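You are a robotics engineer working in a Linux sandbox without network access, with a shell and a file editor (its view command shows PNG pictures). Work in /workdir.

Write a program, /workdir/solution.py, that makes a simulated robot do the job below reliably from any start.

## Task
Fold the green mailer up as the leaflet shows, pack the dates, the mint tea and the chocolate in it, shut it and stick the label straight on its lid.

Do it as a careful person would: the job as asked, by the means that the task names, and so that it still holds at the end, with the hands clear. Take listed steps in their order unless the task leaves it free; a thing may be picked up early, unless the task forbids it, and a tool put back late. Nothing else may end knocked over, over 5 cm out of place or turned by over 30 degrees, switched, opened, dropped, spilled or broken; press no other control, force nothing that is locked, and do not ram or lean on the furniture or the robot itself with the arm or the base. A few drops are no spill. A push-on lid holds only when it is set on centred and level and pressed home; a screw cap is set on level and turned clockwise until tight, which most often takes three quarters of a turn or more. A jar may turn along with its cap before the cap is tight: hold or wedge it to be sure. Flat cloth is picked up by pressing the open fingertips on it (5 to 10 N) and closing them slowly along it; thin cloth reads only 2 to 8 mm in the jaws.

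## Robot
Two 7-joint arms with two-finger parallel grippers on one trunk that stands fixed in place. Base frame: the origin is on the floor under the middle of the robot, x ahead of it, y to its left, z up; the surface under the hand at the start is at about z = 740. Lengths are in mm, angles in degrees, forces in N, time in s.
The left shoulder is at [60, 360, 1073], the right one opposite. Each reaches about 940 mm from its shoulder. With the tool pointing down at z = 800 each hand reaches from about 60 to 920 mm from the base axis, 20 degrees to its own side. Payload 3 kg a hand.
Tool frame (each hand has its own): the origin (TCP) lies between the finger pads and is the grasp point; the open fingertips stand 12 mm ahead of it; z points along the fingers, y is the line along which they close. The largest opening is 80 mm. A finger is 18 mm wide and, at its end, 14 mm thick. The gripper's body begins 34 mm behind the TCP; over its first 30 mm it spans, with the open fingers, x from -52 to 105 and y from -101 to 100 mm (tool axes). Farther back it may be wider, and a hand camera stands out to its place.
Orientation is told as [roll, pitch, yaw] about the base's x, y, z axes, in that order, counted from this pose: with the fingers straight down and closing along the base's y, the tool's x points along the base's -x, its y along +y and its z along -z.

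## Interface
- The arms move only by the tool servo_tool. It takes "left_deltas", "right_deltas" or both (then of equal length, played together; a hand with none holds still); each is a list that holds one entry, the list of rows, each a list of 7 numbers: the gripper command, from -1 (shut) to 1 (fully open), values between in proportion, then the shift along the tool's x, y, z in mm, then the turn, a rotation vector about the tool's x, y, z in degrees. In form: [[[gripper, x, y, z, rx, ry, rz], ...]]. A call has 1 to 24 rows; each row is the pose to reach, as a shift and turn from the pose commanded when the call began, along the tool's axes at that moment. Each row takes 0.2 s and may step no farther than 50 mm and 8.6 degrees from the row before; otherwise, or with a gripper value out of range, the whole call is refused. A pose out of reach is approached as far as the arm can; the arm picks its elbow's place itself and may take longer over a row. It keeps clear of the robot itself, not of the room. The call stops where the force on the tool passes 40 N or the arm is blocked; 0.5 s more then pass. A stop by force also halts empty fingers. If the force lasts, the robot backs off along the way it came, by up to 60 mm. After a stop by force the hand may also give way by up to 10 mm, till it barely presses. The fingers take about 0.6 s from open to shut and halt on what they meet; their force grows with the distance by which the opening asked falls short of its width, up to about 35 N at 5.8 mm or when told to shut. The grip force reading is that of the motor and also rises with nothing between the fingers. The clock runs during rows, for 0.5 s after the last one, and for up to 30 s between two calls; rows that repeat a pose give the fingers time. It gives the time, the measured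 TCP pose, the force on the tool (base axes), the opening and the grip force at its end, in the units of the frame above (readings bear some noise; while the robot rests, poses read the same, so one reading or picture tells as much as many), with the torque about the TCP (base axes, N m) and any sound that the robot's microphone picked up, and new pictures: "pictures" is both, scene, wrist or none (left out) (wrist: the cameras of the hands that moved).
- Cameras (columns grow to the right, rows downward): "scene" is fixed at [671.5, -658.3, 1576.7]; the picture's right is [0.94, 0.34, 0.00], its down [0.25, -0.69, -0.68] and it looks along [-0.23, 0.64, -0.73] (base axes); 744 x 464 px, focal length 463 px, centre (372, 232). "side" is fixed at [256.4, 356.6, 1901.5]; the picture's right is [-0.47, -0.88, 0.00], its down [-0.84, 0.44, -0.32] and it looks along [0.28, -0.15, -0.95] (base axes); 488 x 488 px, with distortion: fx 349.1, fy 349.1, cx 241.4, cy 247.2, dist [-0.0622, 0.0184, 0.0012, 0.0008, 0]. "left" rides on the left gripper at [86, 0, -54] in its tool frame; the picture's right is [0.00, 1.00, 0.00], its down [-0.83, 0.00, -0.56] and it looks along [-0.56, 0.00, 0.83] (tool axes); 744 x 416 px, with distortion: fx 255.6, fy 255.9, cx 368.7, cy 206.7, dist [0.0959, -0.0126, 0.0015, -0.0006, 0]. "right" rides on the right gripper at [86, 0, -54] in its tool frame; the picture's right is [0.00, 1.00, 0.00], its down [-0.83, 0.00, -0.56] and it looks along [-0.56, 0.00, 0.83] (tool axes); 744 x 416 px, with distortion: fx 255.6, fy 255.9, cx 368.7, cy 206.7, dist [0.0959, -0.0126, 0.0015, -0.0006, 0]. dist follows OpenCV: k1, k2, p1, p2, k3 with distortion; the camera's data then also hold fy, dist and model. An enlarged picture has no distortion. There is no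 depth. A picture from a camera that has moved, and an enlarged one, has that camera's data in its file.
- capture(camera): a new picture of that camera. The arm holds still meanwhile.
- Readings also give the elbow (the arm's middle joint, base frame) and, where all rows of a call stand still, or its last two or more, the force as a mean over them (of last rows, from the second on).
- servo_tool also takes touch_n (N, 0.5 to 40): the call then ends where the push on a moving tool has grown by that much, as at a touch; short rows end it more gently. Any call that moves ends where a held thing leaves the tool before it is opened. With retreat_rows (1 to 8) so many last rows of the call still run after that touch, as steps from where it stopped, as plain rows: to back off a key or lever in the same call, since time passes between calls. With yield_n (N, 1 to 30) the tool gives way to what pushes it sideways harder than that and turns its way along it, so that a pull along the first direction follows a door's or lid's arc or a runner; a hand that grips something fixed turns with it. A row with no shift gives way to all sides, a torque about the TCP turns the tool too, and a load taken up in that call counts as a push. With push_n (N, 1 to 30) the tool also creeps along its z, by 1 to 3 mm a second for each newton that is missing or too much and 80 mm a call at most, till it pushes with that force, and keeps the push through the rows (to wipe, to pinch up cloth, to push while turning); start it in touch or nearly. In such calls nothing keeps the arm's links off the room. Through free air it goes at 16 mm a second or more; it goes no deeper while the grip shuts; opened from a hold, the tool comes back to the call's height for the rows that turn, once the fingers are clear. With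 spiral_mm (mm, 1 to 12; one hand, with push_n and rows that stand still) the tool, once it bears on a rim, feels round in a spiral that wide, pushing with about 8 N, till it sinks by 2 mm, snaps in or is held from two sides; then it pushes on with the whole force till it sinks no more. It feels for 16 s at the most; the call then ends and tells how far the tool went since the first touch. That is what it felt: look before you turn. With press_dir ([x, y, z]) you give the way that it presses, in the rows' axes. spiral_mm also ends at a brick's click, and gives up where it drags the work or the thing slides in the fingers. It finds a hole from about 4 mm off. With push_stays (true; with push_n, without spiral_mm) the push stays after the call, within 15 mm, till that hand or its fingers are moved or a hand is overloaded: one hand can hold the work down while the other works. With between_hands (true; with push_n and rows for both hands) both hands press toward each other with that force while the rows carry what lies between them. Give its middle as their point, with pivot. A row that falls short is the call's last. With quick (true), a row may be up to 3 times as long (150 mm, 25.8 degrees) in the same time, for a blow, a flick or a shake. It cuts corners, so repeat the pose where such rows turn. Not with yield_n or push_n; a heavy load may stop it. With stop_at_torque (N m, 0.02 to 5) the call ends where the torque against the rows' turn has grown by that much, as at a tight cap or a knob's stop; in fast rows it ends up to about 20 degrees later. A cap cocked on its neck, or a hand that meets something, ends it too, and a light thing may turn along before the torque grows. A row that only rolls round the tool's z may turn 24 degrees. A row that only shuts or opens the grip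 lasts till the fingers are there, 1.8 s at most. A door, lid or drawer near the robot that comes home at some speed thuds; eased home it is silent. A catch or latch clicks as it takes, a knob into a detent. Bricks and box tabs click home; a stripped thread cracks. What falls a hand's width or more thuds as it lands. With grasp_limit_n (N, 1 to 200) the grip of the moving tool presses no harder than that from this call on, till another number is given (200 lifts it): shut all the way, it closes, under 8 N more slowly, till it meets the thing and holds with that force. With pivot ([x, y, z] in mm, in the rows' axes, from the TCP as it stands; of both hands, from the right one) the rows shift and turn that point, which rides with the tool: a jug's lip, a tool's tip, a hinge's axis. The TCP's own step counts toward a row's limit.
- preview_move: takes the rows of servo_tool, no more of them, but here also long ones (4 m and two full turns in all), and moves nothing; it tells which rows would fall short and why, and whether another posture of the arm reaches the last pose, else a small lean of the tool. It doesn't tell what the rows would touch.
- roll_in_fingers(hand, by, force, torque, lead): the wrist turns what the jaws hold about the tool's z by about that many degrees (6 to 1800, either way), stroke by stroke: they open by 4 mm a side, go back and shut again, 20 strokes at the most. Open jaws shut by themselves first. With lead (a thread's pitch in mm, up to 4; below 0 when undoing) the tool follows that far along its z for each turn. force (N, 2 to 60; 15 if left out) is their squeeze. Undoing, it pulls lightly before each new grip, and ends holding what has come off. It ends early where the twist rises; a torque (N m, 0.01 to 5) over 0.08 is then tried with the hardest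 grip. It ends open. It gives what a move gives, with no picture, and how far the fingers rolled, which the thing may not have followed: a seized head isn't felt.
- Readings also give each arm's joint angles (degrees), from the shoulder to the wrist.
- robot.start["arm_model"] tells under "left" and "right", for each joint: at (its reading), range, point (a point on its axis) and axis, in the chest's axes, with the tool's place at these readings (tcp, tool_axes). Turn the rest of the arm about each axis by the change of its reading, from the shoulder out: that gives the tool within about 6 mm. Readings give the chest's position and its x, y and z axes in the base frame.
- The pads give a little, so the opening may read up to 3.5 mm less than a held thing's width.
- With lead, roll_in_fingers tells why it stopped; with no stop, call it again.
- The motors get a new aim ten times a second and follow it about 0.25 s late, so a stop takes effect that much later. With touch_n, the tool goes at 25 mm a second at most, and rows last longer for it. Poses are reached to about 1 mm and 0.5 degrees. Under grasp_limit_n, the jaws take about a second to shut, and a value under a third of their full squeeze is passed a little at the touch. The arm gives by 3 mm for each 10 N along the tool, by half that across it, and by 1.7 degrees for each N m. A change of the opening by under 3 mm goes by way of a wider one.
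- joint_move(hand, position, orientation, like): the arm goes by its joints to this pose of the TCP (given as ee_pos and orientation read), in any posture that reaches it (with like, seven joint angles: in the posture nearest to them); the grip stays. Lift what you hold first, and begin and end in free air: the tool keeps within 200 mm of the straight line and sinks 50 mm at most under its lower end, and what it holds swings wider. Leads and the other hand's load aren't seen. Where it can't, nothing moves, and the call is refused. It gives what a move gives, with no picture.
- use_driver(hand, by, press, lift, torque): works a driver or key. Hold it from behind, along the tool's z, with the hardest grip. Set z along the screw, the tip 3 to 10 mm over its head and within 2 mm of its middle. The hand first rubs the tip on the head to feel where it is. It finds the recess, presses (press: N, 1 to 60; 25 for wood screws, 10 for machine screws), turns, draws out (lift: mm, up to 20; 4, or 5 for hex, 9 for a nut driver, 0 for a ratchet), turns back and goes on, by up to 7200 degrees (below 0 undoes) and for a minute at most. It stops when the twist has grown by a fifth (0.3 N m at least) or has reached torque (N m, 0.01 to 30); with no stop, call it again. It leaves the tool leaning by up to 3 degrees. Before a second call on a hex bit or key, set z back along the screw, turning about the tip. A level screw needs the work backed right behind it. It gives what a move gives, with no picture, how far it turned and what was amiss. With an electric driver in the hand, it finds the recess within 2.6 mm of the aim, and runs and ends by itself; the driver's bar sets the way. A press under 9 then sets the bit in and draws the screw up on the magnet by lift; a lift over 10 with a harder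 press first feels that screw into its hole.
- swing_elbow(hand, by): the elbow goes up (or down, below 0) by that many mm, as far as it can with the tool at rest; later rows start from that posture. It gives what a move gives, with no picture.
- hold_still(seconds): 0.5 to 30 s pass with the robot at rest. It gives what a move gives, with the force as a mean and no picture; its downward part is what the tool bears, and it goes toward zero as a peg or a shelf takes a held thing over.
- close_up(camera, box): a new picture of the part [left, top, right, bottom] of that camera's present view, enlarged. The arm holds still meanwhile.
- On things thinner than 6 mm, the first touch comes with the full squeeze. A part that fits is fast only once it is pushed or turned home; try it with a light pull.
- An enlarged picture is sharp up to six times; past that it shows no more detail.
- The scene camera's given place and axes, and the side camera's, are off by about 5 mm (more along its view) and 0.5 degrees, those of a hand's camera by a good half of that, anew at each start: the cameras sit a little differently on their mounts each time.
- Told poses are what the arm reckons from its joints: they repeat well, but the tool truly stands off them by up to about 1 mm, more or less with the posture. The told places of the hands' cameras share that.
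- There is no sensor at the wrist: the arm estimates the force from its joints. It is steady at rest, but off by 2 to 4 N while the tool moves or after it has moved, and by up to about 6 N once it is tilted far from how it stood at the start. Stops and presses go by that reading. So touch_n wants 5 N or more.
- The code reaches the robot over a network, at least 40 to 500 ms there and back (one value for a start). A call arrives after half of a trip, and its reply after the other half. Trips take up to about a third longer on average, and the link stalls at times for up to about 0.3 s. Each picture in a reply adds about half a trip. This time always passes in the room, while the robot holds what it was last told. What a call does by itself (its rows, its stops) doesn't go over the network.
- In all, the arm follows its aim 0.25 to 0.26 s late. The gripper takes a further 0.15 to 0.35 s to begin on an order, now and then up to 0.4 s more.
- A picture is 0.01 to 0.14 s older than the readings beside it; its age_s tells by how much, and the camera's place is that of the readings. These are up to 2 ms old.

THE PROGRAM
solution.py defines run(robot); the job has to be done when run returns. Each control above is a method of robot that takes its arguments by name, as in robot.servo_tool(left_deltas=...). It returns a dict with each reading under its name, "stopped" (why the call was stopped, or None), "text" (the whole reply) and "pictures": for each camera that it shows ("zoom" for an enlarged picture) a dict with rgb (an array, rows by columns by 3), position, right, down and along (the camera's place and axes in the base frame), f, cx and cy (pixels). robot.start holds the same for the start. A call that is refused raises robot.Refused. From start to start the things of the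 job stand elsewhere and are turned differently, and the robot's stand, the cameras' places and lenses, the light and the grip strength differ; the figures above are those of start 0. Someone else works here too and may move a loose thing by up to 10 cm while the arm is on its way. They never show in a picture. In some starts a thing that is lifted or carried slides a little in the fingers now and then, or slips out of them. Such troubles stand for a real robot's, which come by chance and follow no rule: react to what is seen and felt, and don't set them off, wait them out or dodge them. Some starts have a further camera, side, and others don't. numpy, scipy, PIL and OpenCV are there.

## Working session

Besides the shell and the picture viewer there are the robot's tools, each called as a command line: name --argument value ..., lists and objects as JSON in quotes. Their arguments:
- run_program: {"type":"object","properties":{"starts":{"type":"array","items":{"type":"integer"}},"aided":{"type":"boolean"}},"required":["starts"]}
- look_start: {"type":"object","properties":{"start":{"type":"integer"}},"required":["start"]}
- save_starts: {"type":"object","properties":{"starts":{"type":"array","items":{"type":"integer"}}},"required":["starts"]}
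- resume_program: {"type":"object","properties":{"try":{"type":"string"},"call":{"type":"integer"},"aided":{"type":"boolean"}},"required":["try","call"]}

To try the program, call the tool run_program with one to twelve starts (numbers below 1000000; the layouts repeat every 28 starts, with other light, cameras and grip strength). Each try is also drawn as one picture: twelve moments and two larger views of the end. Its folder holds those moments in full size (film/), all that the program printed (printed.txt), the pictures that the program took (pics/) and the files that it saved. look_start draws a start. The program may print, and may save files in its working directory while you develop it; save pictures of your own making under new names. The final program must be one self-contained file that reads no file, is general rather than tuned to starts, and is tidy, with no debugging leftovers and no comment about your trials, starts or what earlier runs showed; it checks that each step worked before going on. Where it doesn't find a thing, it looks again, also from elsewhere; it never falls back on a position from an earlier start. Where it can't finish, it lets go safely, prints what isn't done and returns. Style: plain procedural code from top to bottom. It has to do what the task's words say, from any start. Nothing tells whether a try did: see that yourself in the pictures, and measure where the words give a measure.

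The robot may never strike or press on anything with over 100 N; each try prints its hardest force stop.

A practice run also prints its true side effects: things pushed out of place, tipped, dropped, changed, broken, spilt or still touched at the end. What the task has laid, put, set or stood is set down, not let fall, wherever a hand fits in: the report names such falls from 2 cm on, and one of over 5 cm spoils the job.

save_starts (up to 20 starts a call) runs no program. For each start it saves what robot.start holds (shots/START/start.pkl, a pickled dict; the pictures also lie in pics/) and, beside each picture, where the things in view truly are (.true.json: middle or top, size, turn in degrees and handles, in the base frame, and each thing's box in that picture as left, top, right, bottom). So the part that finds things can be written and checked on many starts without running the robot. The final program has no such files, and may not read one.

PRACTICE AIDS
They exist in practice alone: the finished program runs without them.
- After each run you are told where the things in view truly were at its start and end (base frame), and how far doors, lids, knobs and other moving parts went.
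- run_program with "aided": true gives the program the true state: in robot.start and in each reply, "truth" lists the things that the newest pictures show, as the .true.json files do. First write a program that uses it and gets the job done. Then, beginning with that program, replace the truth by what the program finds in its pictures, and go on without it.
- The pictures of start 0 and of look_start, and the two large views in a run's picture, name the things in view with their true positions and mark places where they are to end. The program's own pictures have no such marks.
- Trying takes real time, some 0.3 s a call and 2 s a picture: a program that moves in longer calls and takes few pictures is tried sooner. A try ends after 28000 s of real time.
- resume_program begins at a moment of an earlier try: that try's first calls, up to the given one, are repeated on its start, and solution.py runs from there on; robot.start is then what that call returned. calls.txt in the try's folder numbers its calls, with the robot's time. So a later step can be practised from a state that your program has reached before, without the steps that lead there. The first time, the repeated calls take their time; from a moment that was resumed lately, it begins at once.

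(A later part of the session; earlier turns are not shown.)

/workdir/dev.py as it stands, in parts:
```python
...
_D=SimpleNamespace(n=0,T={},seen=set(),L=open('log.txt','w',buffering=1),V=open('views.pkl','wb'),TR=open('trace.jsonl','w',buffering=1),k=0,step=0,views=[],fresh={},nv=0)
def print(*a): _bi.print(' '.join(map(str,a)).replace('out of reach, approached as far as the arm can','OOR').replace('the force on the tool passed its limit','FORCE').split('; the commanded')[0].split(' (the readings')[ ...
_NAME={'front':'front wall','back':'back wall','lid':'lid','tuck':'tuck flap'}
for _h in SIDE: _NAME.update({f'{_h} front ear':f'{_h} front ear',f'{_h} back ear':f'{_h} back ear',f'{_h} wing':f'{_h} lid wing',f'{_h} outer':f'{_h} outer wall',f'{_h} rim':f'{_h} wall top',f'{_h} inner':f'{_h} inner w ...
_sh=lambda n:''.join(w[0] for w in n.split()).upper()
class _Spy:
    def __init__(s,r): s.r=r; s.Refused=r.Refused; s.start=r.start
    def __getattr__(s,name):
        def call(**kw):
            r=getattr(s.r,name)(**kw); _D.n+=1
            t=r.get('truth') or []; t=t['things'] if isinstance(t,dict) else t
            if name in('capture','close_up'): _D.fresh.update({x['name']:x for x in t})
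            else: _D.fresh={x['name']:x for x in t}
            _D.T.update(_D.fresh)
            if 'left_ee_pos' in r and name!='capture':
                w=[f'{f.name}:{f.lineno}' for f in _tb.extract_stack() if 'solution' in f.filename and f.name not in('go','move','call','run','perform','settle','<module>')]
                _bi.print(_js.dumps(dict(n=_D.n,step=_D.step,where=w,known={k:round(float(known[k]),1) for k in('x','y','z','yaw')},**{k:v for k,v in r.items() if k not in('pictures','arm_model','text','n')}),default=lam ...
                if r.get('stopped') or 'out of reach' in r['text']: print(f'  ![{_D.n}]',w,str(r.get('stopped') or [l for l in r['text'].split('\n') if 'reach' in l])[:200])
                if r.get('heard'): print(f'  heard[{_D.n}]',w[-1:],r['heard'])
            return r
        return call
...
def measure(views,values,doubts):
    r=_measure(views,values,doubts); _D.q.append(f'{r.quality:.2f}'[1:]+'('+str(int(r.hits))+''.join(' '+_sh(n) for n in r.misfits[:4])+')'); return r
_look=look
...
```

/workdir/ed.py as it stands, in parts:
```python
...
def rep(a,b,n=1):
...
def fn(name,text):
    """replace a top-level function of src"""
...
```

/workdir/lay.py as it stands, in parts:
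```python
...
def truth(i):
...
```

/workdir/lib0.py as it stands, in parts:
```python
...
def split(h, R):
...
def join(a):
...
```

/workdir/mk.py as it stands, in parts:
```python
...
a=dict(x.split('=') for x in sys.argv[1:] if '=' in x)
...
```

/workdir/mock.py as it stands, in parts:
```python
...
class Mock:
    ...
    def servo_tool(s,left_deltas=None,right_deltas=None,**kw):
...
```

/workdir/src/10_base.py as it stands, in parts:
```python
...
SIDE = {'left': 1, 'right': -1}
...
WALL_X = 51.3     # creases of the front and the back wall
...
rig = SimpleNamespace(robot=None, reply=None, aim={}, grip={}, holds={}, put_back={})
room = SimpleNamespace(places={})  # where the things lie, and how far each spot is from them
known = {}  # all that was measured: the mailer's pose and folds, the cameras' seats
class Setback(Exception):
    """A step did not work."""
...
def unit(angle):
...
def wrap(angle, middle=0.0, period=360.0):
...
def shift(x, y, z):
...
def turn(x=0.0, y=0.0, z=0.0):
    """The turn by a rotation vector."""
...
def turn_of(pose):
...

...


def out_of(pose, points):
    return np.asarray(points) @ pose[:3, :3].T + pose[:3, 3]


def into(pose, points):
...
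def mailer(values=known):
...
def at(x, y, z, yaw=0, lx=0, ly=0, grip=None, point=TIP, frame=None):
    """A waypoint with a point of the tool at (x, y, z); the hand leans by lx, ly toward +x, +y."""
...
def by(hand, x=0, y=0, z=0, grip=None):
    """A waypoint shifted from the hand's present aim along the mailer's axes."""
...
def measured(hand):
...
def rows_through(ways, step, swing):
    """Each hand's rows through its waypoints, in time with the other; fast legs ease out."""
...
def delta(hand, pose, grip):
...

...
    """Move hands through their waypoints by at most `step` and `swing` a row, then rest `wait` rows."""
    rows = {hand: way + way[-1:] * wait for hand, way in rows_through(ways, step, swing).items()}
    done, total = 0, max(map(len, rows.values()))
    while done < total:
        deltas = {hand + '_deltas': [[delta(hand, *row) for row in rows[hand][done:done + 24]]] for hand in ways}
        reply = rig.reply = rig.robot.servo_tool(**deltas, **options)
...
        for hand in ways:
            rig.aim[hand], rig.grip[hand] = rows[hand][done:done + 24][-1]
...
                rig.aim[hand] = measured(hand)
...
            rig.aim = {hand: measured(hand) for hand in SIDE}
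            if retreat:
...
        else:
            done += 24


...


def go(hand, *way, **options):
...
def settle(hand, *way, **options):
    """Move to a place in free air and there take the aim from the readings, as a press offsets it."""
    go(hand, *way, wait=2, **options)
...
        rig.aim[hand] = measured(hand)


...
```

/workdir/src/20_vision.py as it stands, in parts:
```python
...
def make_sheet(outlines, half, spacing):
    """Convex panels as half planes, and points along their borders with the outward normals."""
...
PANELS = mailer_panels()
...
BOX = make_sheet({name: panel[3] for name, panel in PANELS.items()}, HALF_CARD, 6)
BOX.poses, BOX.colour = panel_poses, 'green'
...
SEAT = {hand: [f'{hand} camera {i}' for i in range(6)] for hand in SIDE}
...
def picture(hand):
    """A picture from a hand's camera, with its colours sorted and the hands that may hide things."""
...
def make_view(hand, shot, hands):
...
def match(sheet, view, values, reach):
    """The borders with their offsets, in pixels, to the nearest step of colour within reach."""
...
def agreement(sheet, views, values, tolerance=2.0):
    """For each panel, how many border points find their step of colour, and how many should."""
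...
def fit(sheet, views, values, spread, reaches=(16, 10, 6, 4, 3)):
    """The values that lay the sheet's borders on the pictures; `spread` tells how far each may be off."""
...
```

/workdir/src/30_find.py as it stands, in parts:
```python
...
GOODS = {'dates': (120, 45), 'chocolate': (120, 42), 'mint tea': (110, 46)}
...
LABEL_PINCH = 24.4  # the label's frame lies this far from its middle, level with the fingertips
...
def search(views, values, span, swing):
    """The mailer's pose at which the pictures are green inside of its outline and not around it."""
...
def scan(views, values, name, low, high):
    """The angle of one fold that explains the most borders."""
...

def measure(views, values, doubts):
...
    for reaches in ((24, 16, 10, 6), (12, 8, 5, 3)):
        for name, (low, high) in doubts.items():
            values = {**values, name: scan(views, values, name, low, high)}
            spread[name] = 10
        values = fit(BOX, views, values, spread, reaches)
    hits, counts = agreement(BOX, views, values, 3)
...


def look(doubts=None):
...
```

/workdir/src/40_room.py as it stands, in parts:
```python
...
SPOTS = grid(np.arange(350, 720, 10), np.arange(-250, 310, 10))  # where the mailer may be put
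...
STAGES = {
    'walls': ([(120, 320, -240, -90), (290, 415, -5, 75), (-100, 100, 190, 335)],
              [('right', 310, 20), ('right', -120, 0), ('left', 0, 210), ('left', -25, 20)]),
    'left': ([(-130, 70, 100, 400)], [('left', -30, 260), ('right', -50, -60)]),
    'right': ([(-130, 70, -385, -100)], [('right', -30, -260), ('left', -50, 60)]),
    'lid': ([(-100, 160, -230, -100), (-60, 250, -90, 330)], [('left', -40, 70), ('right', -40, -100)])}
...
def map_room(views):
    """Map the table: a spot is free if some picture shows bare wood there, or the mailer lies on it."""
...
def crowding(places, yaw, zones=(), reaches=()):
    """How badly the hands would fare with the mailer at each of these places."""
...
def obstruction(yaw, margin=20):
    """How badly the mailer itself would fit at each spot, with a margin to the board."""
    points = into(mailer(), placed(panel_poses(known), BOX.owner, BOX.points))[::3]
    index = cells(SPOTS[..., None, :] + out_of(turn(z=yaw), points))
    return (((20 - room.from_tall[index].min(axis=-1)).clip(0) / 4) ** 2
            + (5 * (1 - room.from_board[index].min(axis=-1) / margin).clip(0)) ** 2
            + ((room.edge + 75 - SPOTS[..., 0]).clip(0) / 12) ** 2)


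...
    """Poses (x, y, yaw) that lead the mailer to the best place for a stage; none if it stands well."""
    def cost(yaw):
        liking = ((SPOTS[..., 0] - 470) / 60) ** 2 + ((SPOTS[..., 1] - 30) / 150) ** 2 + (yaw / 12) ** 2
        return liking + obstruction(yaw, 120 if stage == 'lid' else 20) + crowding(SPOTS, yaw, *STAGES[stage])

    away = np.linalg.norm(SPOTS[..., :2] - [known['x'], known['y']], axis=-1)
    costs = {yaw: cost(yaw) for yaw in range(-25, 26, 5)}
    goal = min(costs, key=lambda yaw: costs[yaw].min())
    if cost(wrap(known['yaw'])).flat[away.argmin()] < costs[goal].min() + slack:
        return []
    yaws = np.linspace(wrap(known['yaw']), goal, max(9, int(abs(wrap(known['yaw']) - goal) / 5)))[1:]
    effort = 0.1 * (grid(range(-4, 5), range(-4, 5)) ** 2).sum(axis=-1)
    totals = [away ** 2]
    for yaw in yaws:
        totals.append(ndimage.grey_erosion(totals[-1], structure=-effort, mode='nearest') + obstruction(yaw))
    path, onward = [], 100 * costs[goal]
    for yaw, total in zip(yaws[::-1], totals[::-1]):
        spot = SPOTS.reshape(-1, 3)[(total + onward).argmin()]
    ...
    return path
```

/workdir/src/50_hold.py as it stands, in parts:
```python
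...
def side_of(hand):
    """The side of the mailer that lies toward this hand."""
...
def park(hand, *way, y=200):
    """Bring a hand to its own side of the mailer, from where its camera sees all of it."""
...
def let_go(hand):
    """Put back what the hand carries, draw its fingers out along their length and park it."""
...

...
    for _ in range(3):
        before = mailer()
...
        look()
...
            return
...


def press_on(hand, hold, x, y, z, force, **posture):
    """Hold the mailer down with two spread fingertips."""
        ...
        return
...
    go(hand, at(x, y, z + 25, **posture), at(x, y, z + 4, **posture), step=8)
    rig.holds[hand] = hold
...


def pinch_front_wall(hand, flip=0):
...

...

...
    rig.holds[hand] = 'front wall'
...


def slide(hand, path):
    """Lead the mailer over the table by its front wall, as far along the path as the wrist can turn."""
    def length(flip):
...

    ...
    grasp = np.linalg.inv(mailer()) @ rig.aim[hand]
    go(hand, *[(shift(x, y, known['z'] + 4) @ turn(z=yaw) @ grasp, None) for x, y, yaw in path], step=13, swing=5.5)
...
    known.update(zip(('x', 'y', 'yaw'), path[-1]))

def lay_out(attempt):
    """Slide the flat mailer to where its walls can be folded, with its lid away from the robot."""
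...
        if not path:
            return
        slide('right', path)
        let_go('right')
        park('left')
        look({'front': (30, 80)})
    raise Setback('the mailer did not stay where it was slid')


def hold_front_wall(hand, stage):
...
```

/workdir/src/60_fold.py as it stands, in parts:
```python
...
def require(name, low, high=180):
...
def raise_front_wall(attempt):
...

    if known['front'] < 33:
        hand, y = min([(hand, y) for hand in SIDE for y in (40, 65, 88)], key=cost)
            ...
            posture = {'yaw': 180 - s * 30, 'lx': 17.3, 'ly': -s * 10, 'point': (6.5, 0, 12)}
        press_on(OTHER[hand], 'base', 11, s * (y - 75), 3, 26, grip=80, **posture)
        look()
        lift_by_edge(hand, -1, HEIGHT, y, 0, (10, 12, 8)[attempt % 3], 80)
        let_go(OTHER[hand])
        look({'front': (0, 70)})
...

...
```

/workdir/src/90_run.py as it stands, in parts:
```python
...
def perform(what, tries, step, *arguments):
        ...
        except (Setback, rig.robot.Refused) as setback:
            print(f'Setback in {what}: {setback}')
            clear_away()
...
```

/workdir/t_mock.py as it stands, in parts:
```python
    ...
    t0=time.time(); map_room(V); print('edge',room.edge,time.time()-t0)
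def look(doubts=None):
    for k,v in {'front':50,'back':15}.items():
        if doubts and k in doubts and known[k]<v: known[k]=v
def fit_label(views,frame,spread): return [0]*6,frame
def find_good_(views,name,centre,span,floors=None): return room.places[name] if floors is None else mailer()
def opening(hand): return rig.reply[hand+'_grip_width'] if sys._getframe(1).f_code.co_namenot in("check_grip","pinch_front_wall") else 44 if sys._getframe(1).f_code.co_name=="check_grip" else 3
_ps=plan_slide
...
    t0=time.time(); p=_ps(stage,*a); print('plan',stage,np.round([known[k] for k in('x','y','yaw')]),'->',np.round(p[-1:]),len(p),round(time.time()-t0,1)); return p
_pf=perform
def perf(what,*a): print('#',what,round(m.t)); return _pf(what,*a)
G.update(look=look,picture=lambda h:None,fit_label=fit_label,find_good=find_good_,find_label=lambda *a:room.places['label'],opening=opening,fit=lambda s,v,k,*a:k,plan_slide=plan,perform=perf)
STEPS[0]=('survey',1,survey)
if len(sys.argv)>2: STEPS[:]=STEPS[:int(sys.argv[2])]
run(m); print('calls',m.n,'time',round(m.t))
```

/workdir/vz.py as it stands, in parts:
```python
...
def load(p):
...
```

```bash
cd /workdir && python3 - <<'E'
from ed import *
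fn('move','''
def move(ways, step=40, swing=8, wait=0, retreat=True, **options):
    """Move hands through their waypoints by at most `step` and `swing` a row, then rest `wait` rows."""
    rows = {hand: way + way[-1:] * wait for hand, way in rows_through(ways, step, swing).items()}
    done, total = 0, max(map(len, rows.values()))
    while done < total:
        deltas = {hand + '_deltas': [[delta(hand, *row) for row in rows[hand][done:done + 24]]] for hand in ways}
        reply = rig.reply = rig.robot.servo_tool(**deltas, **options)
        trouble = reply['stopped']
        for hand in ways:
            rig.aim[hand], rig.grip[hand] = rows[hand][done:done + 24][-1]
            short = apart(rig.aim[hand], measured(hand)) if f'{hand} hand out of reach' in reply['text'] else 0
            if trouble or 'push_n' in options or short > 3:
                rig.aim[hand] = measured(hand)
            if short > 10:
                trouble = 'a pose is out of reach'
        if trouble and 'held thing left' in trouble and trouble.startswith('stopped in row '):
            done += max(1, int(trouble.split()[3]) - 1)
        elif trouble:
            rig.aim = {hand: measured(hand) for hand in SIDE}
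            if retreat:
                move({hand: [row_before(hand, rows[hand][:done + 24])] for hand in ways}, step=10, retreat=False)
            raise Setback(trouble)
        else:
            done += 24


def row_before(hand, rows):
    """A waypoint a little way back along the rows on which a hand got stuck."""
    distances = [apart(pose, measured(hand)) for pose, _ in rows]
    passed = [index for index in range(np.argmin(distances)) if distances[index] > 25]
    return rows[max(passed, default=0)][0], None
''')
rep("""    error = np.linalg.inv(rig.aim[hand]) @ measured(hand)
    if np.linalg.norm(error[:3, 3]) > 1.0 or np.linalg.norm(turn_of(error)) > 0.6:
""","""    if apart(rig.aim[hand], measured(hand)) > 1:
""")
rep("def out_of(pose, points):",'''def apart(a, b):
    """How far two poses differ: by their places, or by how far their turn moves the hand's body."""
    return max(np.linalg.norm(a[:3, 3] - b[:3, 3]), 1.7 * np.linalg.norm(turn_of(a.T @ b)))


def out_of(pose, points):''')
fn('measure','''
def measure(views, values, doubts):
    """Fit the mailer; `doubts` gives the range of each fold that may have changed."""
    spread = {**dict.fromkeys(FOLDS, 2), 'x': 20, 'y': 20, 'yaw': 8}
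    for reaches in ((24, 16, 10, 6), (12, 8, 5, 3)):
        for name, (low, high) in doubts.items():
            values = {**values, name: scan(views, values, name, low, high)}
            spread[name] = 10
        values = fit(BOX, views, values, spread, reaches)
    hits, counts = agreement(BOX, views, values, 3)
    misfits = [name for name, hit, count in zip(PANELS, hits, counts) if hit < 0.6 * count - 2]
    return SimpleNamespace(values=values, hits=hits.sum(), quality=hits.sum() / max(counts.sum(), 60), misfits=misfits)
''')
fn('look','''
def look(doubts=None):
    """Measure the mailer anew with both cameras; search for it, and for its folds, where they do not fit."""
    views, doubts = [picture(hand) for hand in SIDE], doubts or {}
    best = measure(views, known, doubts)
    if best.quality < 0.75:
        other = measure(views, search(views, known, 120, 30), doubts)
        best = other if other.hits > best.hits + 8 else best
    if best.misfits:
        suspects = best.misfits + [PANELS[name][0] for name in best.misfits]
        other = measure(views, best.values, {name: FOLDS[name] for name in FOLDS if name in suspects})
        best = other if other.hits > best.hits + 8 else best
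    if best.quality < 0.5:
        raise Setback('the mailer does not look as it should')
    known.update(best.values)
''')
rep("BOX = make_sheet(","FOLDS = {name: (-81 if name == 'lid' else -45 if 'ear' in name else -9, 111) for name in list(PANELS)[1:]}\nBOX = make_sheet(")
rep("_D.q.append(round(r[1],2))","_D.q.append(f'{r.quality:.2f}'[1:]+'('+str(int(r.hits))+''.join(' '+_sh(n) for n in r.misfits[:4])+')')")
fn('pinch_front_wall','''
def pinch_front_wall(hand, flip=0):
    """Take the front wall between the fingers: firmly if it is upright, lightly if it slants."""
    s, upright = side_of(hand), known['front'] > 75
    x, z = (61 if upright else 56) * unit(known['front'])

    def fork(above):
        return at(-WALL_X - x, s * 60, z - 8.5 + above, flip - s * 90, lx=max(0, known['front'] - 90), grip=56)

    approach(hand, lambda: [fork(90), fork(45)])
    go(hand, fork(30), fork(0), step=12)
    rig.holds[hand] = 'front wall'
    go(hand, by(hand, x=x * upright, grip=0), wait=8, step=2, grasp_limit_n=200 if upright else 12)
    if not 1 < opening(hand) < (8 if upright else 35):
        raise Setback('the front wall is not between the fingers')
''')
rep("""    for _ in range(3):
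        before = mailer()
        settle(hand, at(x, y, z + 90, **posture), at(x, y, z + 45, **posture))
        look()
        if np.linalg.norm(into(before, mailer()[:3, 3])) < 8:
            break
""","""    approach(hand, lambda: [at(x, y, z + 90, **posture), at(x, y, z + 45, **posture)])
""")
rep("def press_on(hand,",'''def approach(hand, way):
    """Go along a way that is given relative to the mailer, and again if that has been moved meanwhile."""
    for _ in range(3):
        before = mailer()
        settle(hand, *way())
        look()
        if apart(before, mailer()) < 8:
            return
    raise Setback('the mailer does not stay put')


def press_on(hand,''')
rep("known['z'] + 2) @ turn(z=yaw)","known['z'] + 4) @ turn(z=yaw)"); rep("go(hand, by(hand, z=-2), wait=1)","go(hand, by(hand, z=-4), step=2, wait=1)")
fn('lay_out','''
def lay_out(attempt):
    """Slide the flat mailer to where its walls can be folded, with its lid away from the robot."""
    for slack in (2.5, 5, 8, 12):
        path = plan_slide('walls', slack * (1 + attempt))
        if not path:
            return
        slide('right', path)
        let_go('right')
        park('left')
        look({'front': (30, 80)})
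    raise Setback('the mailer did not stay where it was slid')
''')
rep("def plan_slide(stage):","def plan_slide(stage, slack=2.5):"); rep(".min() + 2.5:",".min() + slack:")
rep("(10, 12, 8)[attempt % 3], 90)","(10, 12, 8)[attempt % 3], 80)"); rep("'base', 8, s *","'base', 11, s *")
rep("known['front'] < 35:","known['front'] < 33:"); rep("require('front', 35)","require('front', 33)")
rep("""            print(f'Setback in {what}: {setback}')""","""            print(f'Setback in {what}: {setback}')""")
rep("def print(*a): _bi.print(*a,file=_D.L)","def print(*a): _bi.print(' '.join(map(str,a)).replace('out of reach, approached as far as the arm can','OOR').replace('the force on the tool passed its limit','FORCE').split('; the commanded')[0].split(' (the readings')[0][:230 if 'Not done' not in a[0] else 50],file=_D.L)")
rep("if 'reach' in l])[:130])","if 'reach' in l])[:200])")
E
sed -i 's/def plan(stage):/def plan(stage,*a):/; s/p=_ps(stage)/p=_ps(stage,*a)/; s/!=.check_grip. else 44/not in("check_grip","pinch_front_wall") else 44 if sys._getframe(1).f_code.co_name=="check_grip" else 3/' t_mock.py
python3 t_mock.py 2 2>&1 | grep -v "table(5\|'blk'" | cut -c1-170 | tail -n +8 | grep -v '^#'; python3 mk.py tries=2
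```

```text
  File "/workdir/t_mock.py", line 25, in opening
    def opening(hand): return rig.reply[hand+'_grip_width'] if sys._getframe(1).f_code.co_namenot in("check_grip","pinch_front_wall") else 44 if sys._getframe(1).f_code.c
                                                               ^^^^^^^^^^^^^^^^^^^^^^^^^^^^^^^^^^
AttributeError: 'code' object has no attribute 'co_namenot'. Did you mean: 'co_name'?
```

```bash
cd /workdir && sed -i 's/co_namenot/co_name not/' t_mock.py && python3 t_mock.py 2 2>&1 | grep -v "table(5\|'blk'" | cut -c1-170 | tail -n +8 | grep -v '^#'; python3 mk.py tries=2
```

```text
label (array([ 610., -308.,  815.]), 22) [609.0, -311.0, 815.0] 17.0
edge 440.0 0.3232603073120117
7 line [1371, 1358, 870, 845, 193]  arms(20.8, 'body', 'body', 16) {'r': [15, 34, 25, 115, -22, 38, -65]}
8 line [1371, 1358, 870, 847, 193]  arms(27.9, 'body', 'body', 0) {'r': [14, 29, 25, 128, -24, 30, -62]}
plan walls [564.  95.  30.] -> [[450. 120. -25.]] 10 0.7
plan walls [450. 120. -25.] -> [] 0 0.4
45 line [1371, 1358, 925, 193]  limit(1, 'right', 'j7') {'r': [46, 36, 18, 113, -38, 38, 117]}
46 line [1371, 1358, 926, 193]  limit(2, 'right', 'j7') {'r': [50, 36, 4, 112, -27, 32, 101]}
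plan left [450. 120. -25.] -> [[510.  30.   0.]] 8 0.5
plan right [510.  30.   0.] -> [[510.  30. -10.]] 8 0.5
plan lid [510.  30. -10.] -> [[510.  30.   0.]] 8 0.5
plan lid [510.  30. -10.] -> [[510.  30.   0.]] 8 0.5
240 line [1371, 1358, 1270, 193]  arms(13.9, 'body', 'cam', 8) {'l': [6, 26, 27, 127, 17, 21, -77]}
241 line [1371, 1358, 1271, 193]  arms(24.3, 'body', 'cam', 0) {'l': [5, 29, 28, 126, 15, 19, -76]}
242 line [1371, 1358, 1272, 205, 193]  arms(28.6, 'body', 'cam', 0) {'l': [2, 29, 30, 127, 11, 18, -73]}
243 line [1371, 1358, 1273, 193]  arms(28.6, 'body', 'cam', 0) {'r': [24, 20, 12, 133, 138, 28, -23]}
The label lies 0.0 degrees off square.
The mailer is folded, packed, shut and labelled.
calls 259 time 801
```

```bash
cd /workdir && cat > t_plan.py <<'E'
from ld import *
from lay import truth
import os
if not os.path.exists('/tmp/rooms.pkl'):
    R={}
    for i in range(28):
        T=truth(i); S=rig.reply=pickle.load(open(f'shots/{i}/start.pkl','rb')); t=T['green mailer']
        known.update(dict.fromkeys([*PANELS,*SEAT['left'],*SEAT['right']],0.),z=740.,x=t['centre'][0],y=t['centre'][1],yaw=wrap(t['yaw']+90))
        V=[make_view(h,S['pictures'][h],{k:(measured(k),80) for k in SIDE}) for h in SIDE]+[make_view('left',S['pictures']['scene'],{})]
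        room.places={n:shift(*T[n]['centre'][:2],749)@turn(z=T[n]['yaw']) for n in GOODS}
        room.places['label']=shift(*T['label']['centre'])@turn(z=T['label']['yaw']+90)@shift(-LABEL_PINCH,0,0)
        map_room(V); R[i]=(dict(known),dict(vars(room)))
        if os.path.exists(f'/tmp/room{i}.pkl'): R[i]=pickle.load(open(f'/tmp/room{i}.pkl','rb'))
    pickle.dump(R,open('/tmp/rooms.pkl','wb'))
R=pickle.load(open('/tmp/rooms.pkl','rb'))
F={'wing':dict(front=45),'walls':dict(front=45,back=22*('wing' in STAGES)),'left':dict(front=88,back=84),'right':{'left outer':90,'left rim':90,'left inner':90,'left front ear':90,'left back ear':90},'lid':{'right outer':90,'right rim':90,'right inner':90,'right front ear':90,'right back ear':90,'right wing':90}}
for i in ([int(a) for a in sys.argv[1:]] or range(28)):
    known.update(R[i][0]); vars(room).update(R[i][1]); s=f'{i} e{room.edge:.0f}'
    for st in STAGES:
        known.update(F[st]); p=plan_slide(st)
        if p: known.update(zip(('x','y','yaw'),p[-1]))
        k=np.linalg.norm(SPOTS[...,:2]-[known['x'],known['y']],axis=-1).argmin(); P=mailer()[:3,3]; z,r=STAGES[st][:2]
        c=[obstruction(known['yaw']).flat[k],crowding(P,known['yaw'],z,()),crowding(P,known['yaw'],(),r)]
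        s+=' | '+('%.0f,%.0f,%.0f'%p[-1] if p else '-')+(' !%.0f/%.0f/%.0f'%tuple(c) if sum(c)>3 else '')
    print(s)
E
python3 - <<'E'
from ed import *
rep("""    'walls': ([(120, 320, -240, -90), (290, 415, -5, 75), (-100, 100, 190, 335)],
              [('right', 310, 20), ('right', -120, 0), ('left', 0, 210), ('left', -25, 20)]),""",
"""    'walls': ([(120, 320, -175, -90), (230, 275, -235, -175), (290, 400, -5, 75), (-100, 100, 190, 335)],
              [('right', 290, 20), ('right', -120, 0), ('left', 0, 210), ('left', -25, 20)]),""")
rep("((room.edge + 75 - SPOTS[..., 0]).clip(0) / 12) ** 2","((room.edge + 75 - SPOTS[..., 0]).clip(0) / 10) ** 2")
E
python3 t_plan.py
```

```text
0 e340 | 440,0,0 | - | 460,150,0 | 470,30,0
1 e290 | 440,20,-5 | - | 460,150,10 | 450,-10,5
2 e440 | 480,100,-25 !12/3/2 | 520,30,0 | 510,30,-10 | -
3 e395 | 470,-60,0 | - | 470,70,0 | 470,-10,5
4 e440 | 510,30,-25 | 520,30,0 | 520,110,0 | 520,30,0
5 e340 | 430,30,-5 | - | 470,160,0 | 470,30,0
6 e290 | 420,30,0 | 420,-30,-10 | 500,80,-25 | 390,0,10
7 e340 | 430,10,0 | 470,60,0 | 460,110,-10 | 450,60,0
8 e290 | 430,30,-5 | - | 470,170,0 | 430,30,5
9 e295 | 460,-50,0 | - | 430,60,0 | 440,-50,5
10 e390 | 470,0,-10 | - | 460,120,-10 | 470,30,0
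11 e340 | 450,-20,0 | - | 470,120,0 | 470,30,0
12 e430 | 490,-80,0 !2/0/3 | - | 510,50,-5 | -
13 e335 | 460,-40,0 | - | 490,60,0 | 460,-50,5
14 e460 | 520,-120,-10 !2/0/2 | 530,-30,0 | 530,50,0 | 530,-50,0
15 e350 | 450,-20,0 | - | 470,50,0 | -
16 e395 | 470,-100,0 | - | 470,0,0 | 470,-90,0
17 e390 | 460,-10,-5 | - | 470,110,-10 | -
18 e335 | 440,0,0 | - | 450,140,-5 | -
19 e430 | 500,0,-20 | 510,30,0 | - | -
20 e435 | 480,-70,10 !9/0/10 | 510,30,0 | 510,30,-5 | -
21 e340 | 450,0,-5 | - | 470,150,0 | 470,30,0
22 e390 | 470,-60,0 | - | 470,30,0 | 470,-20,0
23 e345 | 470,-80,-5 | - | 470,40,0 | 470,-60,0
24 e295 | 470,-60,0 | - | 470,70,0 | 450,10,0
25 e380 | 470,-60,0 | - | 470,30,0 | 470,-40,0
26 e390 | 460,-20,0 !0/1/2 | - | 460,50,-5 | -
27 e380 | 460,-40,0 | - | 470,30,-5 | -
```

```bash
cd /workdir && python3 mk.py tries=2; cat > lg.sh <<'E'
#!/bin/bash
# lg.sh RUN [from step] : logs without the looks that agree with the truth
python3 - "$@" <<'P'
import sys,glob,re
for d in sorted(glob.glob(f'/workdir/runs/{sys.argv[1]}*')):
    print('==',d.split('/')[-1]); step=0; head=None
    for l in open(d+'/log.txt'):
        l=l.rstrip()
        if l.startswith('#'): step=int(l[1:].split()[0]); head=l; continue
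        if step<int((sys.argv+[1])[2]): continue
        m=re.match(r'\s+\[\d+\] v\d+ q(\S*?)\(',l)
        if m and '=' not in l and '>' not in l:
            e=re.search(r'err\((.*?)\)',l)
            if not e or max(abs(float(x)) for x in e.group(1).split(','))<2.2: continue
        if head: print(head); head=None
        print(l[:200])
P
E
chmod +x lg.sh
```

```text
(no output)
```

run_program --starts '[5,21,2,24]' --aided true

```text
start 5: the program ran to its end; ended at 209 s after 84 calls; force stops 1, the hardest at 40 N; side effects: none; picture: runs/062_start5/film.png
truly, at the start (base frame, mm): green mailer middle [445.0, 16.0, 741.0], turned -88.0 degrees; dates middle [592.0, 603.0, 757.0], turned -13.0 degrees; green mailer inside top [449.0, 16.0, 743.0], turned -88.0 degrees; mint tea middle [573.0, 520.0, 757.0], turned -13.0 degrees; chocolate middle [553.0, 438.0, 757.0], turned -13.0 degrees; label middle [482.0, -319.0, 815.0], turned -104.0 degrees; green mailer back wall middle [533.0, 19.0, 741.0], turned to -0.0 degrees (shut 90.0, open 0.0); green mailer lid middle [619.0, 22.0, 741.0], turned to -0.0 degrees (shut 90.0, open 0.0); green mailer right back ear middle [535.0, -104.0, 741.0], turned to 0.0 degrees (shut 90.0, open 0.0); green mailer right lid wing middle [622.0, -97.0, 741.0], turned to 0.0 degrees (shut 90.0, open 0.0); green mailer left back ear middle [527.0, 142.0, 741.0], turned to 0.0 degrees (shut 90.0, open 0.0); green mailer right outer wall middle [449.0, -124.0, 741.0], turned to -0.0 degrees (shut 90.0, open 0.0); green mailer left lid wing middle [614.0, 141.0, 741.0], turned to 0.0 degrees (shut 90.0, open 0.0); green mailer front wall middle [357.0, 13.0, 741.0], turned to -0.0 degrees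 (shut 90.0, open 0.0); green mailer left outer wall middle [440.0, 156.0, 741.0], turned to -0.0 degrees (shut 90.0, open 0.0); green mailer tuck flap middle [702.0, 25.0, 741.0], turned to -0.0 degrees (shut 90.0, open 0.0)
truly, at the end (base frame, mm): green mailer middle [417.0, 34.0, 752.0], turned -96.0 degrees; dates middle [592.0, 603.0, 757.0], turned -13.0 degrees; green mailer inside top [421.0, 33.0, 753.0], turned -96.0 degrees; mint tea middle [573.0, 520.0, 757.0], turned -13.0 degrees; chocolate middle [553.0, 438.0, 757.0], turned -13.0 degrees; label middle [482.0, -319.0, 815.0], turned -104.0 degrees; green mailer left inner wall middle [439.0, 252.0, 752.0], turned to -0.0 degrees (shut 90.0, open 0.0); green mailer right inner wall middle [396.0, -184.0, 752.0], turned to -0.1 degrees (shut 90.0, open 0.0); green mailer left front ear middle [357.0, 163.0, 789.0], turned to 0.0 degrees (shut 90.0, open 0.0); green mailer left wall top middle [435.0, 213.0, 752.0], turned to -0.0 degrees (shut 90.0, open 0.0); green mailer right wall top middle [399.0, -145.0, 752.0], turned to -0.1 degrees (shut 90.0, open 0.0); green mailer right front ear middle [333.0, -81.0, 789.0], turned to 0.0 degrees (shut 90.0, open 0.0); green mailer left outer wall middle [431.0, 173.0, 752.0], turned to 0.0 degrees (shut 90.0, open 0.0); green mailer right outer wall middle [403.0, -105.0, 752.0], turned to 0.1 degrees (shut 90.0, open 0.0); green mailer right back ear middle [490.0, -97.0, 742.0], turned to 0.0 degrees (shut 90.0, open 0.0); green mailer left back ear middle [514.0, 148.0, 742.0], turned to 0.0 degrees (shut 90.0, open 0.0)
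truly, parts that move: green mailer back wall turns from 90 (shut) to 0 (open) degrees: -0 at the start, -0 to 37.7 on the way, 11.7 at the end; green mailer lid turns from 90 (shut) to 0 (open) degrees: -0 at the start, -0.9 to 13.9 on the way, -0.9 at the end; green mailer right back ear turns from 90 (shut) to 0 (open) degrees: 0 at the start, 0 to 0 on the way, 0 at the end; green mailer right lid wing turns from 90 (shut) to 0 (open) degrees: 0 at the start, -0.1 to 18.7 on the way, 4.9 at the end; green mailer left back ear turns from 90 (shut) to 0 (open) degrees: 0 at the start, 0 to 0 on the way, 0 at the end; green mailer right outer wall turns from 90 (shut) to 0 (open) degrees: -0 at the start, -0 to 0.1 on the way, 0.1 at the end; green mailer left lid wing turns from 90 (shut) to 0 (open) degrees: 0 at the start, 0 to 0 on the way, 0 at the end; green mailer front wall turns from 90 (shut) to 0 (open) degrees: -0 at the start, -0 to 74.9 on the way, 39.3 at the end

start 21: the program ran to its end; ended at 244 s after 99 calls; force stops 1, the hardest at 40 N; side effects: none; picture: runs/062_start21/film.png
truly, at the start (base frame, mm): green mailer middle [571.0, 132.0, 741.0], turned 127.0 degrees; dates middle [627.0, 370.0, 757.0], turned -166.0 degrees; green mailer inside top [568.0, 129.0, 743.0], turned 127.0 degrees; mint tea middle [607.0, 453.0, 757.0], turned -166.0 degrees; chocolate middle [587.0, 535.0, 757.0], turned -166.0 degrees; label middle [519.0, -329.0, 815.0], turned -100.0 degrees; green mailer left lid wing middle [503.0, -67.0, 741.0], turned to 0.0 degrees (shut 90.0, open 0.0); beige work board middle [607.0, 453.0, 744.0], turned -166.0 degrees; green mailer lid middle [431.0, 27.0, 741.0], turned to -0.0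 degrees (shut 90.0, open 0.0); green mailer left back ear middle [575.0, -19.0, 741.0], turned to 0.0 degrees (shut 90.0, open 0.0); green mailer right inner wall middle [441.0, 307.0, 741.0], turned to 0.0 degrees (shut 90.0, open 0.0); green mailer tuck flap middle [365.0, -22.0, 741.0], turned to -0.0 degrees (shut 90.0, open 0.0); green mailer back wall middle [501.0, 79.0, 741.0], turned to -0.0 degrees (shut 90.0, open 0.0); green mailer right wall top middle [464.0, 276.0, 741.0], turned to 0.0 degrees (shut 90.0, open 0.0); green mailer left outer wall middle [655.0, 19.0, 741.0], turned to -0.0 degrees (shut 90.0, open 0.0); green mailer right front ear middle [567.0, 282.0, 741.0], turned to -0.0 degrees (shut 90.0, open 0.0)
truly, at the end (base frame, mm): green mailer middle [435.0, 3.0, 752.0], turned -99.0 degrees; dates middle [627.0, 370.0, 757.0], turned -166.0 degrees; green mailer inside top [439.0, 2.0, 753.0], turned -99.0 degrees; mint tea middle [607.0, 453.0, 757.0], turned -166.0 degrees; chocolate middle [587.0, 535.0, 757.0], turned -166.0 degrees; label middle [519.0, -329.0, 815.0], turned -100.0 degrees; green mailer left front ear middle [383.0, 135.0, 790.0], turned to -0.0 degrees (shut 90.0, open 0.0); green mailer right front ear middle [346.0, -108.0, 790.0], turned to 0.0 degrees (shut 90.0, open 0.0); green mailer right inner wall middle [402.0, -213.0, 752.0], turned to -0.2 degrees (shut 90.0, open 0.0); green mailer left inner wall middle [468.0, 219.0, 752.0], turned to -0.1 degrees (shut 90.0, open 0.0); green mailer left wall top middle [462.0, 181.0, 752.0], turned to -0.1 degrees (shut 90.0, open 0.0); green mailer right wall top middle [408.0, -175.0, 752.0], turned to -0.2 degrees (shut 90.0, open 0.0); green mailer left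 outer wall middle [456.0, 141.0, 752.0], turned to 0.1 degrees (shut 90.0, open 0.0); green mailer right outer wall middle [414.0, -136.0, 752.0], turned to 0.2 degrees (shut 90.0, open 0.0); green mailer right back ear middle [501.0, -131.0, 742.0], turned to 0.1 degrees (shut 90.0, open 0.0); green mailer left back ear middle [538.0, 111.0, 742.0], turned to 0.0 degrees (shut 90.0, open 0.0)
truly, parts that move: green mailer left lid wing turns from 90 (shut) to 0 (open) degrees: 0 at the start, 0 to 0 on the way, 0 at the end; green mailer lid turns from 90 (shut) to 0 (open) degrees: -0 at the start, -0.6 to 14 on the way, -0.3 at the end; green mailer left back ear turns from 90 (shut) to 0 (open) degrees: 0 at the start, 0 to 0 on the way, 0 at the end; green mailer right inner wall turns from 90 (shut) to 0 (open) degrees: 0 at the start, -0.2 to 0 on the way, -0.2 at the end; green mailer tuck flap turns from 90 (shut) to 0 (open) degrees: -0 at the start, -0 to 0.1 on the way, 0.1 at the end; green mailer back wall turns from 90 (shut) to 0 (open) degrees: -0 at the start, -0 to 37.2 on the way, 11.6 at the end; green mailer right wall top turns from 90 (shut) to 0 (open) degrees: 0 at the start, -0.2 to 0 on the way, -0.2 at the end; green mailer left outer wall turns from 90 (shut) to 0 (open) degrees: -0 at the start, -0 to 0.1 on the way, 0.1 at the end

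start 2: the program ran to its end; ended at 268 s after 106 calls; force stops 0; side effects: none; picture: runs/062_start2/film.png
truly, at the start (base frame, mm): green mailer middle [564.0, 95.0, 741.0], turned -60.0 degrees; dates middle [707.0, 394.0, 757.0], turned -106.0 degrees; green mailer inside top [568.0, 97.0, 743.0], turned -60.0 degrees; mint tea middle [626.0, 418.0, 757.0], turned -106.0 degrees; chocolate middle [544.0, 443.0, 757.0], turned -106.0 degrees; label middle [609.0, -311.0, 815.0], turned -73.0 degrees; green mailer right front ear middle [551.0, -55.0, 741.0], turned to -0.0 degrees (shut 90.0, open 0.0); green mailer right outer wall middle [634.0, -26.0, 741.0], turned to -0.0 degrees (shut 90.0, open 0.0); green mailer front wall middle [488.0, 51.0, 741.0], turned to -0.0 degrees (shut 90.0, open 0.0); green mailer right wall top middle [654.0, -61.0, 741.0], turned to 0.0 degrees (shut 90.0, open 0.0); green mailer right inner wall middle [674.0, -95.0, 741.0], turned to 0.0 degrees (shut 90.0, open 0.0); green mailer right back ear middle [701.0, 32.0, 741.0], turned to 0.0 degrees (shut 90.0, open 0.0); green mailer left inner wall middle [455.0, 284.0, 741.0], turned to 0.0 degrees (shut 90.0, open 0.0); green mailer back wall middle [641.0, 139.0, 741.0], turned to -0.0 degrees (shut 90.0, open 0.0); green mailer left wall top middle [475.0, 251.0, 741.0], turned to 0.0 degrees (shut 90.0, open 0.0); green mailer left front ear middle [428.0, 158.0, 741.0], turned to -0.0 degrees (shut 90.0, open 0.0)
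truly, at the end (base frame, mm): green mailer middle [470.0, 106.0, 755.0], turned -116.0 degrees; dates middle [707.0, 394.0, 757.0], turned -106.0 degrees; green mailer inside top [474.0, 104.0, 756.0], turned -116.0 degrees; mint tea middle [626.0, 418.0, 757.0], turned -106.0 degrees; chocolate middle [544.0, 443.0, 757.0], turned -106.0 degrees; label middle [609.0, -311.0, 815.0], turned -73.0 degrees; green mailer left front ear middle [460.0, 247.0, 797.0], turned to 0.0 degrees (shut 90.0, open 0.0); green mailer right front ear middle [353.0, 26.0, 797.0], turned to 0.0 degrees (shut 90.0, open 0.0); green mailer right inner wall middle [375.0, -91.0, 756.0], turned to -0.1 degrees (shut 90.0, open 0.0); green mailer right wall top middle [392.0, -56.0, 756.0], turned to -0.1 degrees (shut 90.0, open 0.0); green mailer left inner wall middle [565.0, 303.0, 756.0], turned to 0.1 degrees (shut 90.0, open 0.0); green mailer left wall top middle [548.0, 268.0, 755.0], turned to 0.1 degrees (shut 90.0, open 0.0); green mailer right outer wall middle [409.0, -20.0, 755.0], turned to 0.1 degrees (shut 90.0, open 0.0); green mailer left outer wall middle [531.0, 232.0, 755.0], turned to 0.0 degrees (shut 90.0, open 0.0); green mailer right back ear middle [493.0, -41.0, 742.0], turned to 0.1 degrees (shut 90.0, open 0.0); green mailer left back ear middle [600.0, 180.0, 742.0], turned to 0.2 degrees (shut 90.0, open 0.0)
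truly, parts that move: green mailer right front ear turns from 90 (shut) to 0 (open) degrees: -0 at the start, -0 to -0 on the way, 0 at the end; green mailer right outer wall turns from 90 (shut) to 0 (open) degrees: -0 at the start, -0 to 0.5 on the way, 0.1 at the end; green mailer front wall turns from 90 (shut) to 0 (open) degrees: -0 at the start, -0 to 73.8 on the way, 38.8 at the end; green mailer right wall top turns from 90 (shut) to 0 (open) degrees: 0 at the start, -0.1 to 0 on the way, -0.1 at the end; green mailer right inner wall turns from 90 (shut) to 0 (open) degrees: 0 at the start, -0.1 to 0 on the way, -0.1 at the end; green mailer right back ear turns from 90 (shut) to 0 (open) degrees: 0 at the start, 0 to 0.1 on the way, 0.1 at the end; green mailer left inner wall turns from 90 (shut) to 0 (open) degrees: 0 at the start, 0 to 0.2 on the way, 0.1 at the end; green mailer back wall turns from 90 (shut) to 0 (open) degrees: -0 at the start, -1 to 43.4 on the way, 15.4 at the end

start 24: the program ran to its end; ended at 188 s after 84 calls; force stops 1, the hardest at 40 N; side effects: none; picture: runs/062_start24/film.png
truly, at the start (base frame, mm): green mailer middle [406.0, -34.0, 741.0], turned -116.0 degrees; dates middle [592.0, 343.0, 757.0], turned -110.0 degrees; green mailer inside top [410.0, -35.0, 743.0], turned -116.0 degrees; mint tea middle [512.0, 373.0, 757.0], turned -110.0 degrees; chocolate middle [432.0, 402.0, 757.0], turned -110.0 degrees; label middle [453.0, -409.0, 815.0], turned -117.0 degrees; beige work board middle [512.0, 373.0, 744.0], turned -110.0 degrees; green mailer lid middle [563.0, -111.0, 741.0], turned to -0.0 degrees (shut 90.0, open 0.0); green mailer back wall middle [486.0, -73.0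, 741.0], turned to -0.0 degrees (shut 90.0, open 0.0); green mailer right lid wing middle [510.0, -217.0, 741.0], turned to 0.0 degrees (shut 90.0, open 0.0); green mailer tuck flap middle [637.0, -147.0, 741.0], turned to -0.0 degrees (shut 90.0, open 0.0); green mailer right back ear middle [430.0, -182.0, 741.0], turned to 0.0 degrees (shut 90.0, open 0.0); green mailer left inner wall middle [503.0, 163.0, 741.0], turned to 0.0 degrees (shut 90.0, open 0.0); green mailer left lid wing middle [615.0, -4.0, 741.0], turned to 0.0 degrees (shut 90.0, open 0.0); green mailer left wall top middle [486.0, 128.0, 741.0], turned to 0.0 degrees (shut 90.0, open 0.0); green mailer left back ear middle [538.0, 38.0, 741.0], turned to 0.0 degrees (shut 90.0, open 0.0)
truly, at the end (base frame, mm): green mailer middle [452.0, -58.0, 752.0], turned -92.0 degrees; dates middle [592.0, 343.0, 757.0], turned -110.0 degrees; green mailer inside top [456.0, -58.0, 753.0], turned -92.0 degrees; mint tea middle [512.0, 373.0, 757.0], turned -110.0 degrees; chocolate middle [432.0, 402.0, 757.0], turned -110.0 degrees; label middle [453.0, -409.0, 815.0], turned -117.0 degrees; green mailer left front ear middle [383.0, 67.0, 790.0], turned to 0.0 degrees (shut 90.0, open 0.0); green mailer right front ear middle [375.0, -178.0, 790.0], turned to 0.0 degrees (shut 90.0, open 0.0); green mailer right inner wall middle [444.0, -277.0, 752.0], turned to -0.1 degrees (shut 90.0, open 0.0); green mailer right wall top middle [446.0, -238.0, 752.0], turned to -0.2 degrees (shut 90.0, open 0.0); green mailer left inner wall middle [459.0, 161.0, 752.0], turned to -0.1 degrees (shut 90.0, open 0.0); green mailer left wall top middle [458.0, 122.0, 752.0], turned to -0.1 degrees (shut 90.0,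 open 0.0); green mailer left outer wall middle [457.0, 82.0, 752.0], turned to 0.1 degrees (shut 90.0, open 0.0); green mailer right outer wall middle [447.0, -198.0, 752.0], turned to 0.2 degrees (shut 90.0, open 0.0); green mailer right back ear middle [533.0, -183.0, 742.0], turned to 0.0 degrees (shut 90.0, open 0.0); green mailer left back ear middle [541.0, 62.0, 742.0], turned to 0.0 degrees (shut 90.0, open 0.0)
truly, parts that move: green mailer lid turns from 90 (shut) to 0 (open) degrees: -0 at the start, -0.6 to 14.1 on the way, -0.5 at the end; green mailer back wall turns from 90 (shut) to 0 (open) degrees: -0 at the start, -0 to 37.6 on the way, 11.8 at the end; green mailer right lid wing turns from 90 (shut) to 0 (open) degrees: 0 at the start, 0 to 19.9 on the way, 5.4 at the end; green mailer tuck flap turns from 90 (shut) to 0 (open) degrees: -0 at the start, -0 to -0 on the way, -0 at the end; green mailer right back ear turns from 90 (shut) to 0 (open) degrees: 0 at the start, 0 to 0 on the way, 0 at the end; green mailer left inner wall turns from 90 (shut) to 0 (open) degrees: 0 at the start, -0.1 to 0 on the way, -0.1 at the end; green mailer left lid wing turns from 90 (shut) to 0 (open) degrees: 0 at the start, 0 to 0 on the way, 0 at the end; green mailer left wall top turns from 90 (shut) to 0 (open) degrees: 0 at the start, -0.1 to 0 on the way, -0.1 at the end
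```

```bash
cd /workdir; ./lg.sh 062
```

```text
== 062_start2
#1 [12] t=21 raising the front wall
  [30] v13 q.98(485) (568,95,31) err(-0.5,-0.5,-0.3) F=40
#2 [30] t=66 laying the mailer out
  [44] v17 q.00(455) (471,106,-25) err(-0.5,-0.7,-0.5) F=39
  [58] v21 q.00(439) (467,107,-24) err(-0.6,-0.4,-0.5) F=39
#3 [58] t=137 raising the back wall
  [75] v27 q.67(332 F LFE LI RFE)>.67(332 F LFE LI RFE)>.71(339 F LFE LI RFE) (469,106,-25) err(0.1,-0.3,0.3) tilt12 B=0 L=0
Setback in raising the back wall: the back stands at 0 degrees
  [83] v29 q.68(339 F LFE LI RFE)>.68(339 F LFE LI RFE)>.72(345 F LFE LI) (469,106,-25) err(-0.4,-0.3,0.3) tilt12 LFE=5/0
  [86] v31 q.65(154 F LFE RFE)>.65(154 F LFE RFE)>.73(161 F) (467,105,-25) err(-2.1,-1.0,0.4) tilt12 F=53/39 B=1/12 LFE=4/0
  [90] v33 q.95(147) (467,106,-25) err(-2.0,-0.4,0.3) LFE=4/0
  [100] v35 q.59(288 F LFE LI RFE)>.69(328 F LFE LI RFE)>.68(326 F LFE LO LI) (469,106,-26) err(-1.3,-0.0,0.2) tilt15 B=-1 L=1 LFE=6/0
Setback in raising the back wall: the back stands at -1 degrees
Not done: raising the back wall; folding the back
END t= 268.3
== 062_start21
#1 [12] t=20 raising the front wall
  [30] v13 q.98(348) (571,131,-143) err(0.0,-1.3,-0.1) F=42
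#2 [30] t=64 laying the mailer out
  [45] v17 q.97(414) (465,64,-75) err(-0.9,-1.9,-0.1) F=42/42
  [49] v19 q.94(192 RBE)>.96(193) (465,64,-75) err(-1.3,-1.6,-0.2)
  [59] v21 q.99(474) (438,1,-6) err(-0.3,-0.9,-0.2) F=42
#3 [59] t=139 raising the back wall
  [76] v27 q.70(359 LFE LI RFE RI)>.70(358 LFE LI RFE RI)>.75(365 LFE LI RI) (438,0,-7) err(-0.6,-0.6,0.4) tilt11 B=1 L=-1
Setback in raising the back wall: the back stands at 1 degrees
  [84] v29 q.71(364 LFE LI RFE RI)>.71(364 LFE LI RFE RI)>.75(369 LFE LI RFE RI) (438,1,-7) err(-0.8,-0.3,0.4) tilt11
  [87] v31 q.62(157 F LFE LI)>.62(157 F LFE LI)>.70(160 F LI) (436,-1,-6) err(-2.5,-2.5,1.2) tilt11 F=57/42 B=1/12
  ![93] ['raise_back_wall:880', 'lift_by_edge:844'] stopped in row 11 (left hand): FORCE at 40 N
Setback in raising the back wall: stopped in row 11 (left hand): FORCE at 40 N
Not done: raising the back wall; folding the back
END t= 244.3
== 062_start24
#1 [12] t=18 raising the front wall
  [30] v13 q.00(419) (410,-35,-27) err(-0.2,-1.0,0.1) F=39
#2 [30] t=59 laying the mailer out
  [44] v17 q.00(444) (454,-58,0) err(-0.4,-1.3,0.2) F=40
#3 [44] t=91 raising the back wall
  [61] v23 q.70(355 LFE LI RFE RI)>.70(356 LFE LI RFE RI)>.76(368 LI RI) (454,-58,-0) err(-0.9,-0.4,-0.3) tilt12 B=0 L=-1 LFE=14/0 LI=-4/-0 RFE=12/0 RI=-5/-0
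Setback in raising the back wall: the back stands at 0 degrees
  [69] v25 q.76(377 LI RFE RI)>.76(376 LI RFE RI) (454,-59,-0) err(-1.0,-0.6,-0.3) tilt12 LFE=14/0 LI=-4/-0 RFE=12/0 RI=-5/-0
  [72] v27 q.65(149 F LFE)>.65(149 F LFE)>.69(153 F) (452,-61,1) err(-2.7,-3.5,0.6) tilt12 F=54/39 B=1/12 LFE=14/0 RFE=12/0 RI=-5/-0
  [76] v29 q.87(130 RFE)>.97(146) (454,-60,-0) err(-0.4,-1.7,-0.2) LFE=14/0 RI=-6/-0
  ![78] ['raise_back_wall:880', 'lift_by_edge:844'] stopped in row 12 (left hand): FORCE at 40 N
Setback in raising the back wall: stopped in row 12 (left hand): FORCE at 40 N
Not done: raising the back wall; folding the back
END t= 188.0
== 062_start5
#1 [12] t=21 raising the front wall
  [30] v13 q.98(500) (447,16,2) err(-0.9,0.2,0.4) F=40
#2 [30] t=66 laying the mailer out
  [44] v17 q.00(425) (418,33,-4) err(-1.2,0.9,-0.3) F=40
#3 [44] t=99 raising the back wall
  [61] v23 q.72(300 LFE LI RFE RI)>.72(300 LFE LI RFE RI)>.77(299 LI RI) (418,32,-5) err(-2.0,0.2,0.3) tilt13 B=0 L=-1
Setback in raising the back wall: the back stands at 0 degrees
  [69] v25 q.70(303 LFE LI RFE RI)>.70(303 LFE LI RFE RI)>.76(301 LI RI) (419,32,-5) err(-1.2,0.2,0.3) tilt13
  [72] v27 q.70(143 LFE LO RFE)>.70(143 LFE LO RFE)>.80(147) (418,32,-5) err(-1.9,0.2,0.3) tilt13 F=51/40 B=1/13
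  [76] v29 q.93(112) (418,32,-5) err(-1.4,-0.0,0.4) F=50/40
  ![78] ['raise_back_wall:880', 'lift_by_edge:844'] stopped in row 8 (left hand): FORCE at 40 N
Setback in raising the back wall: stopped in row 8 (left hand): FORCE at 40 N
Not done: raising the back wall; folding the back
END t= 209.1
```

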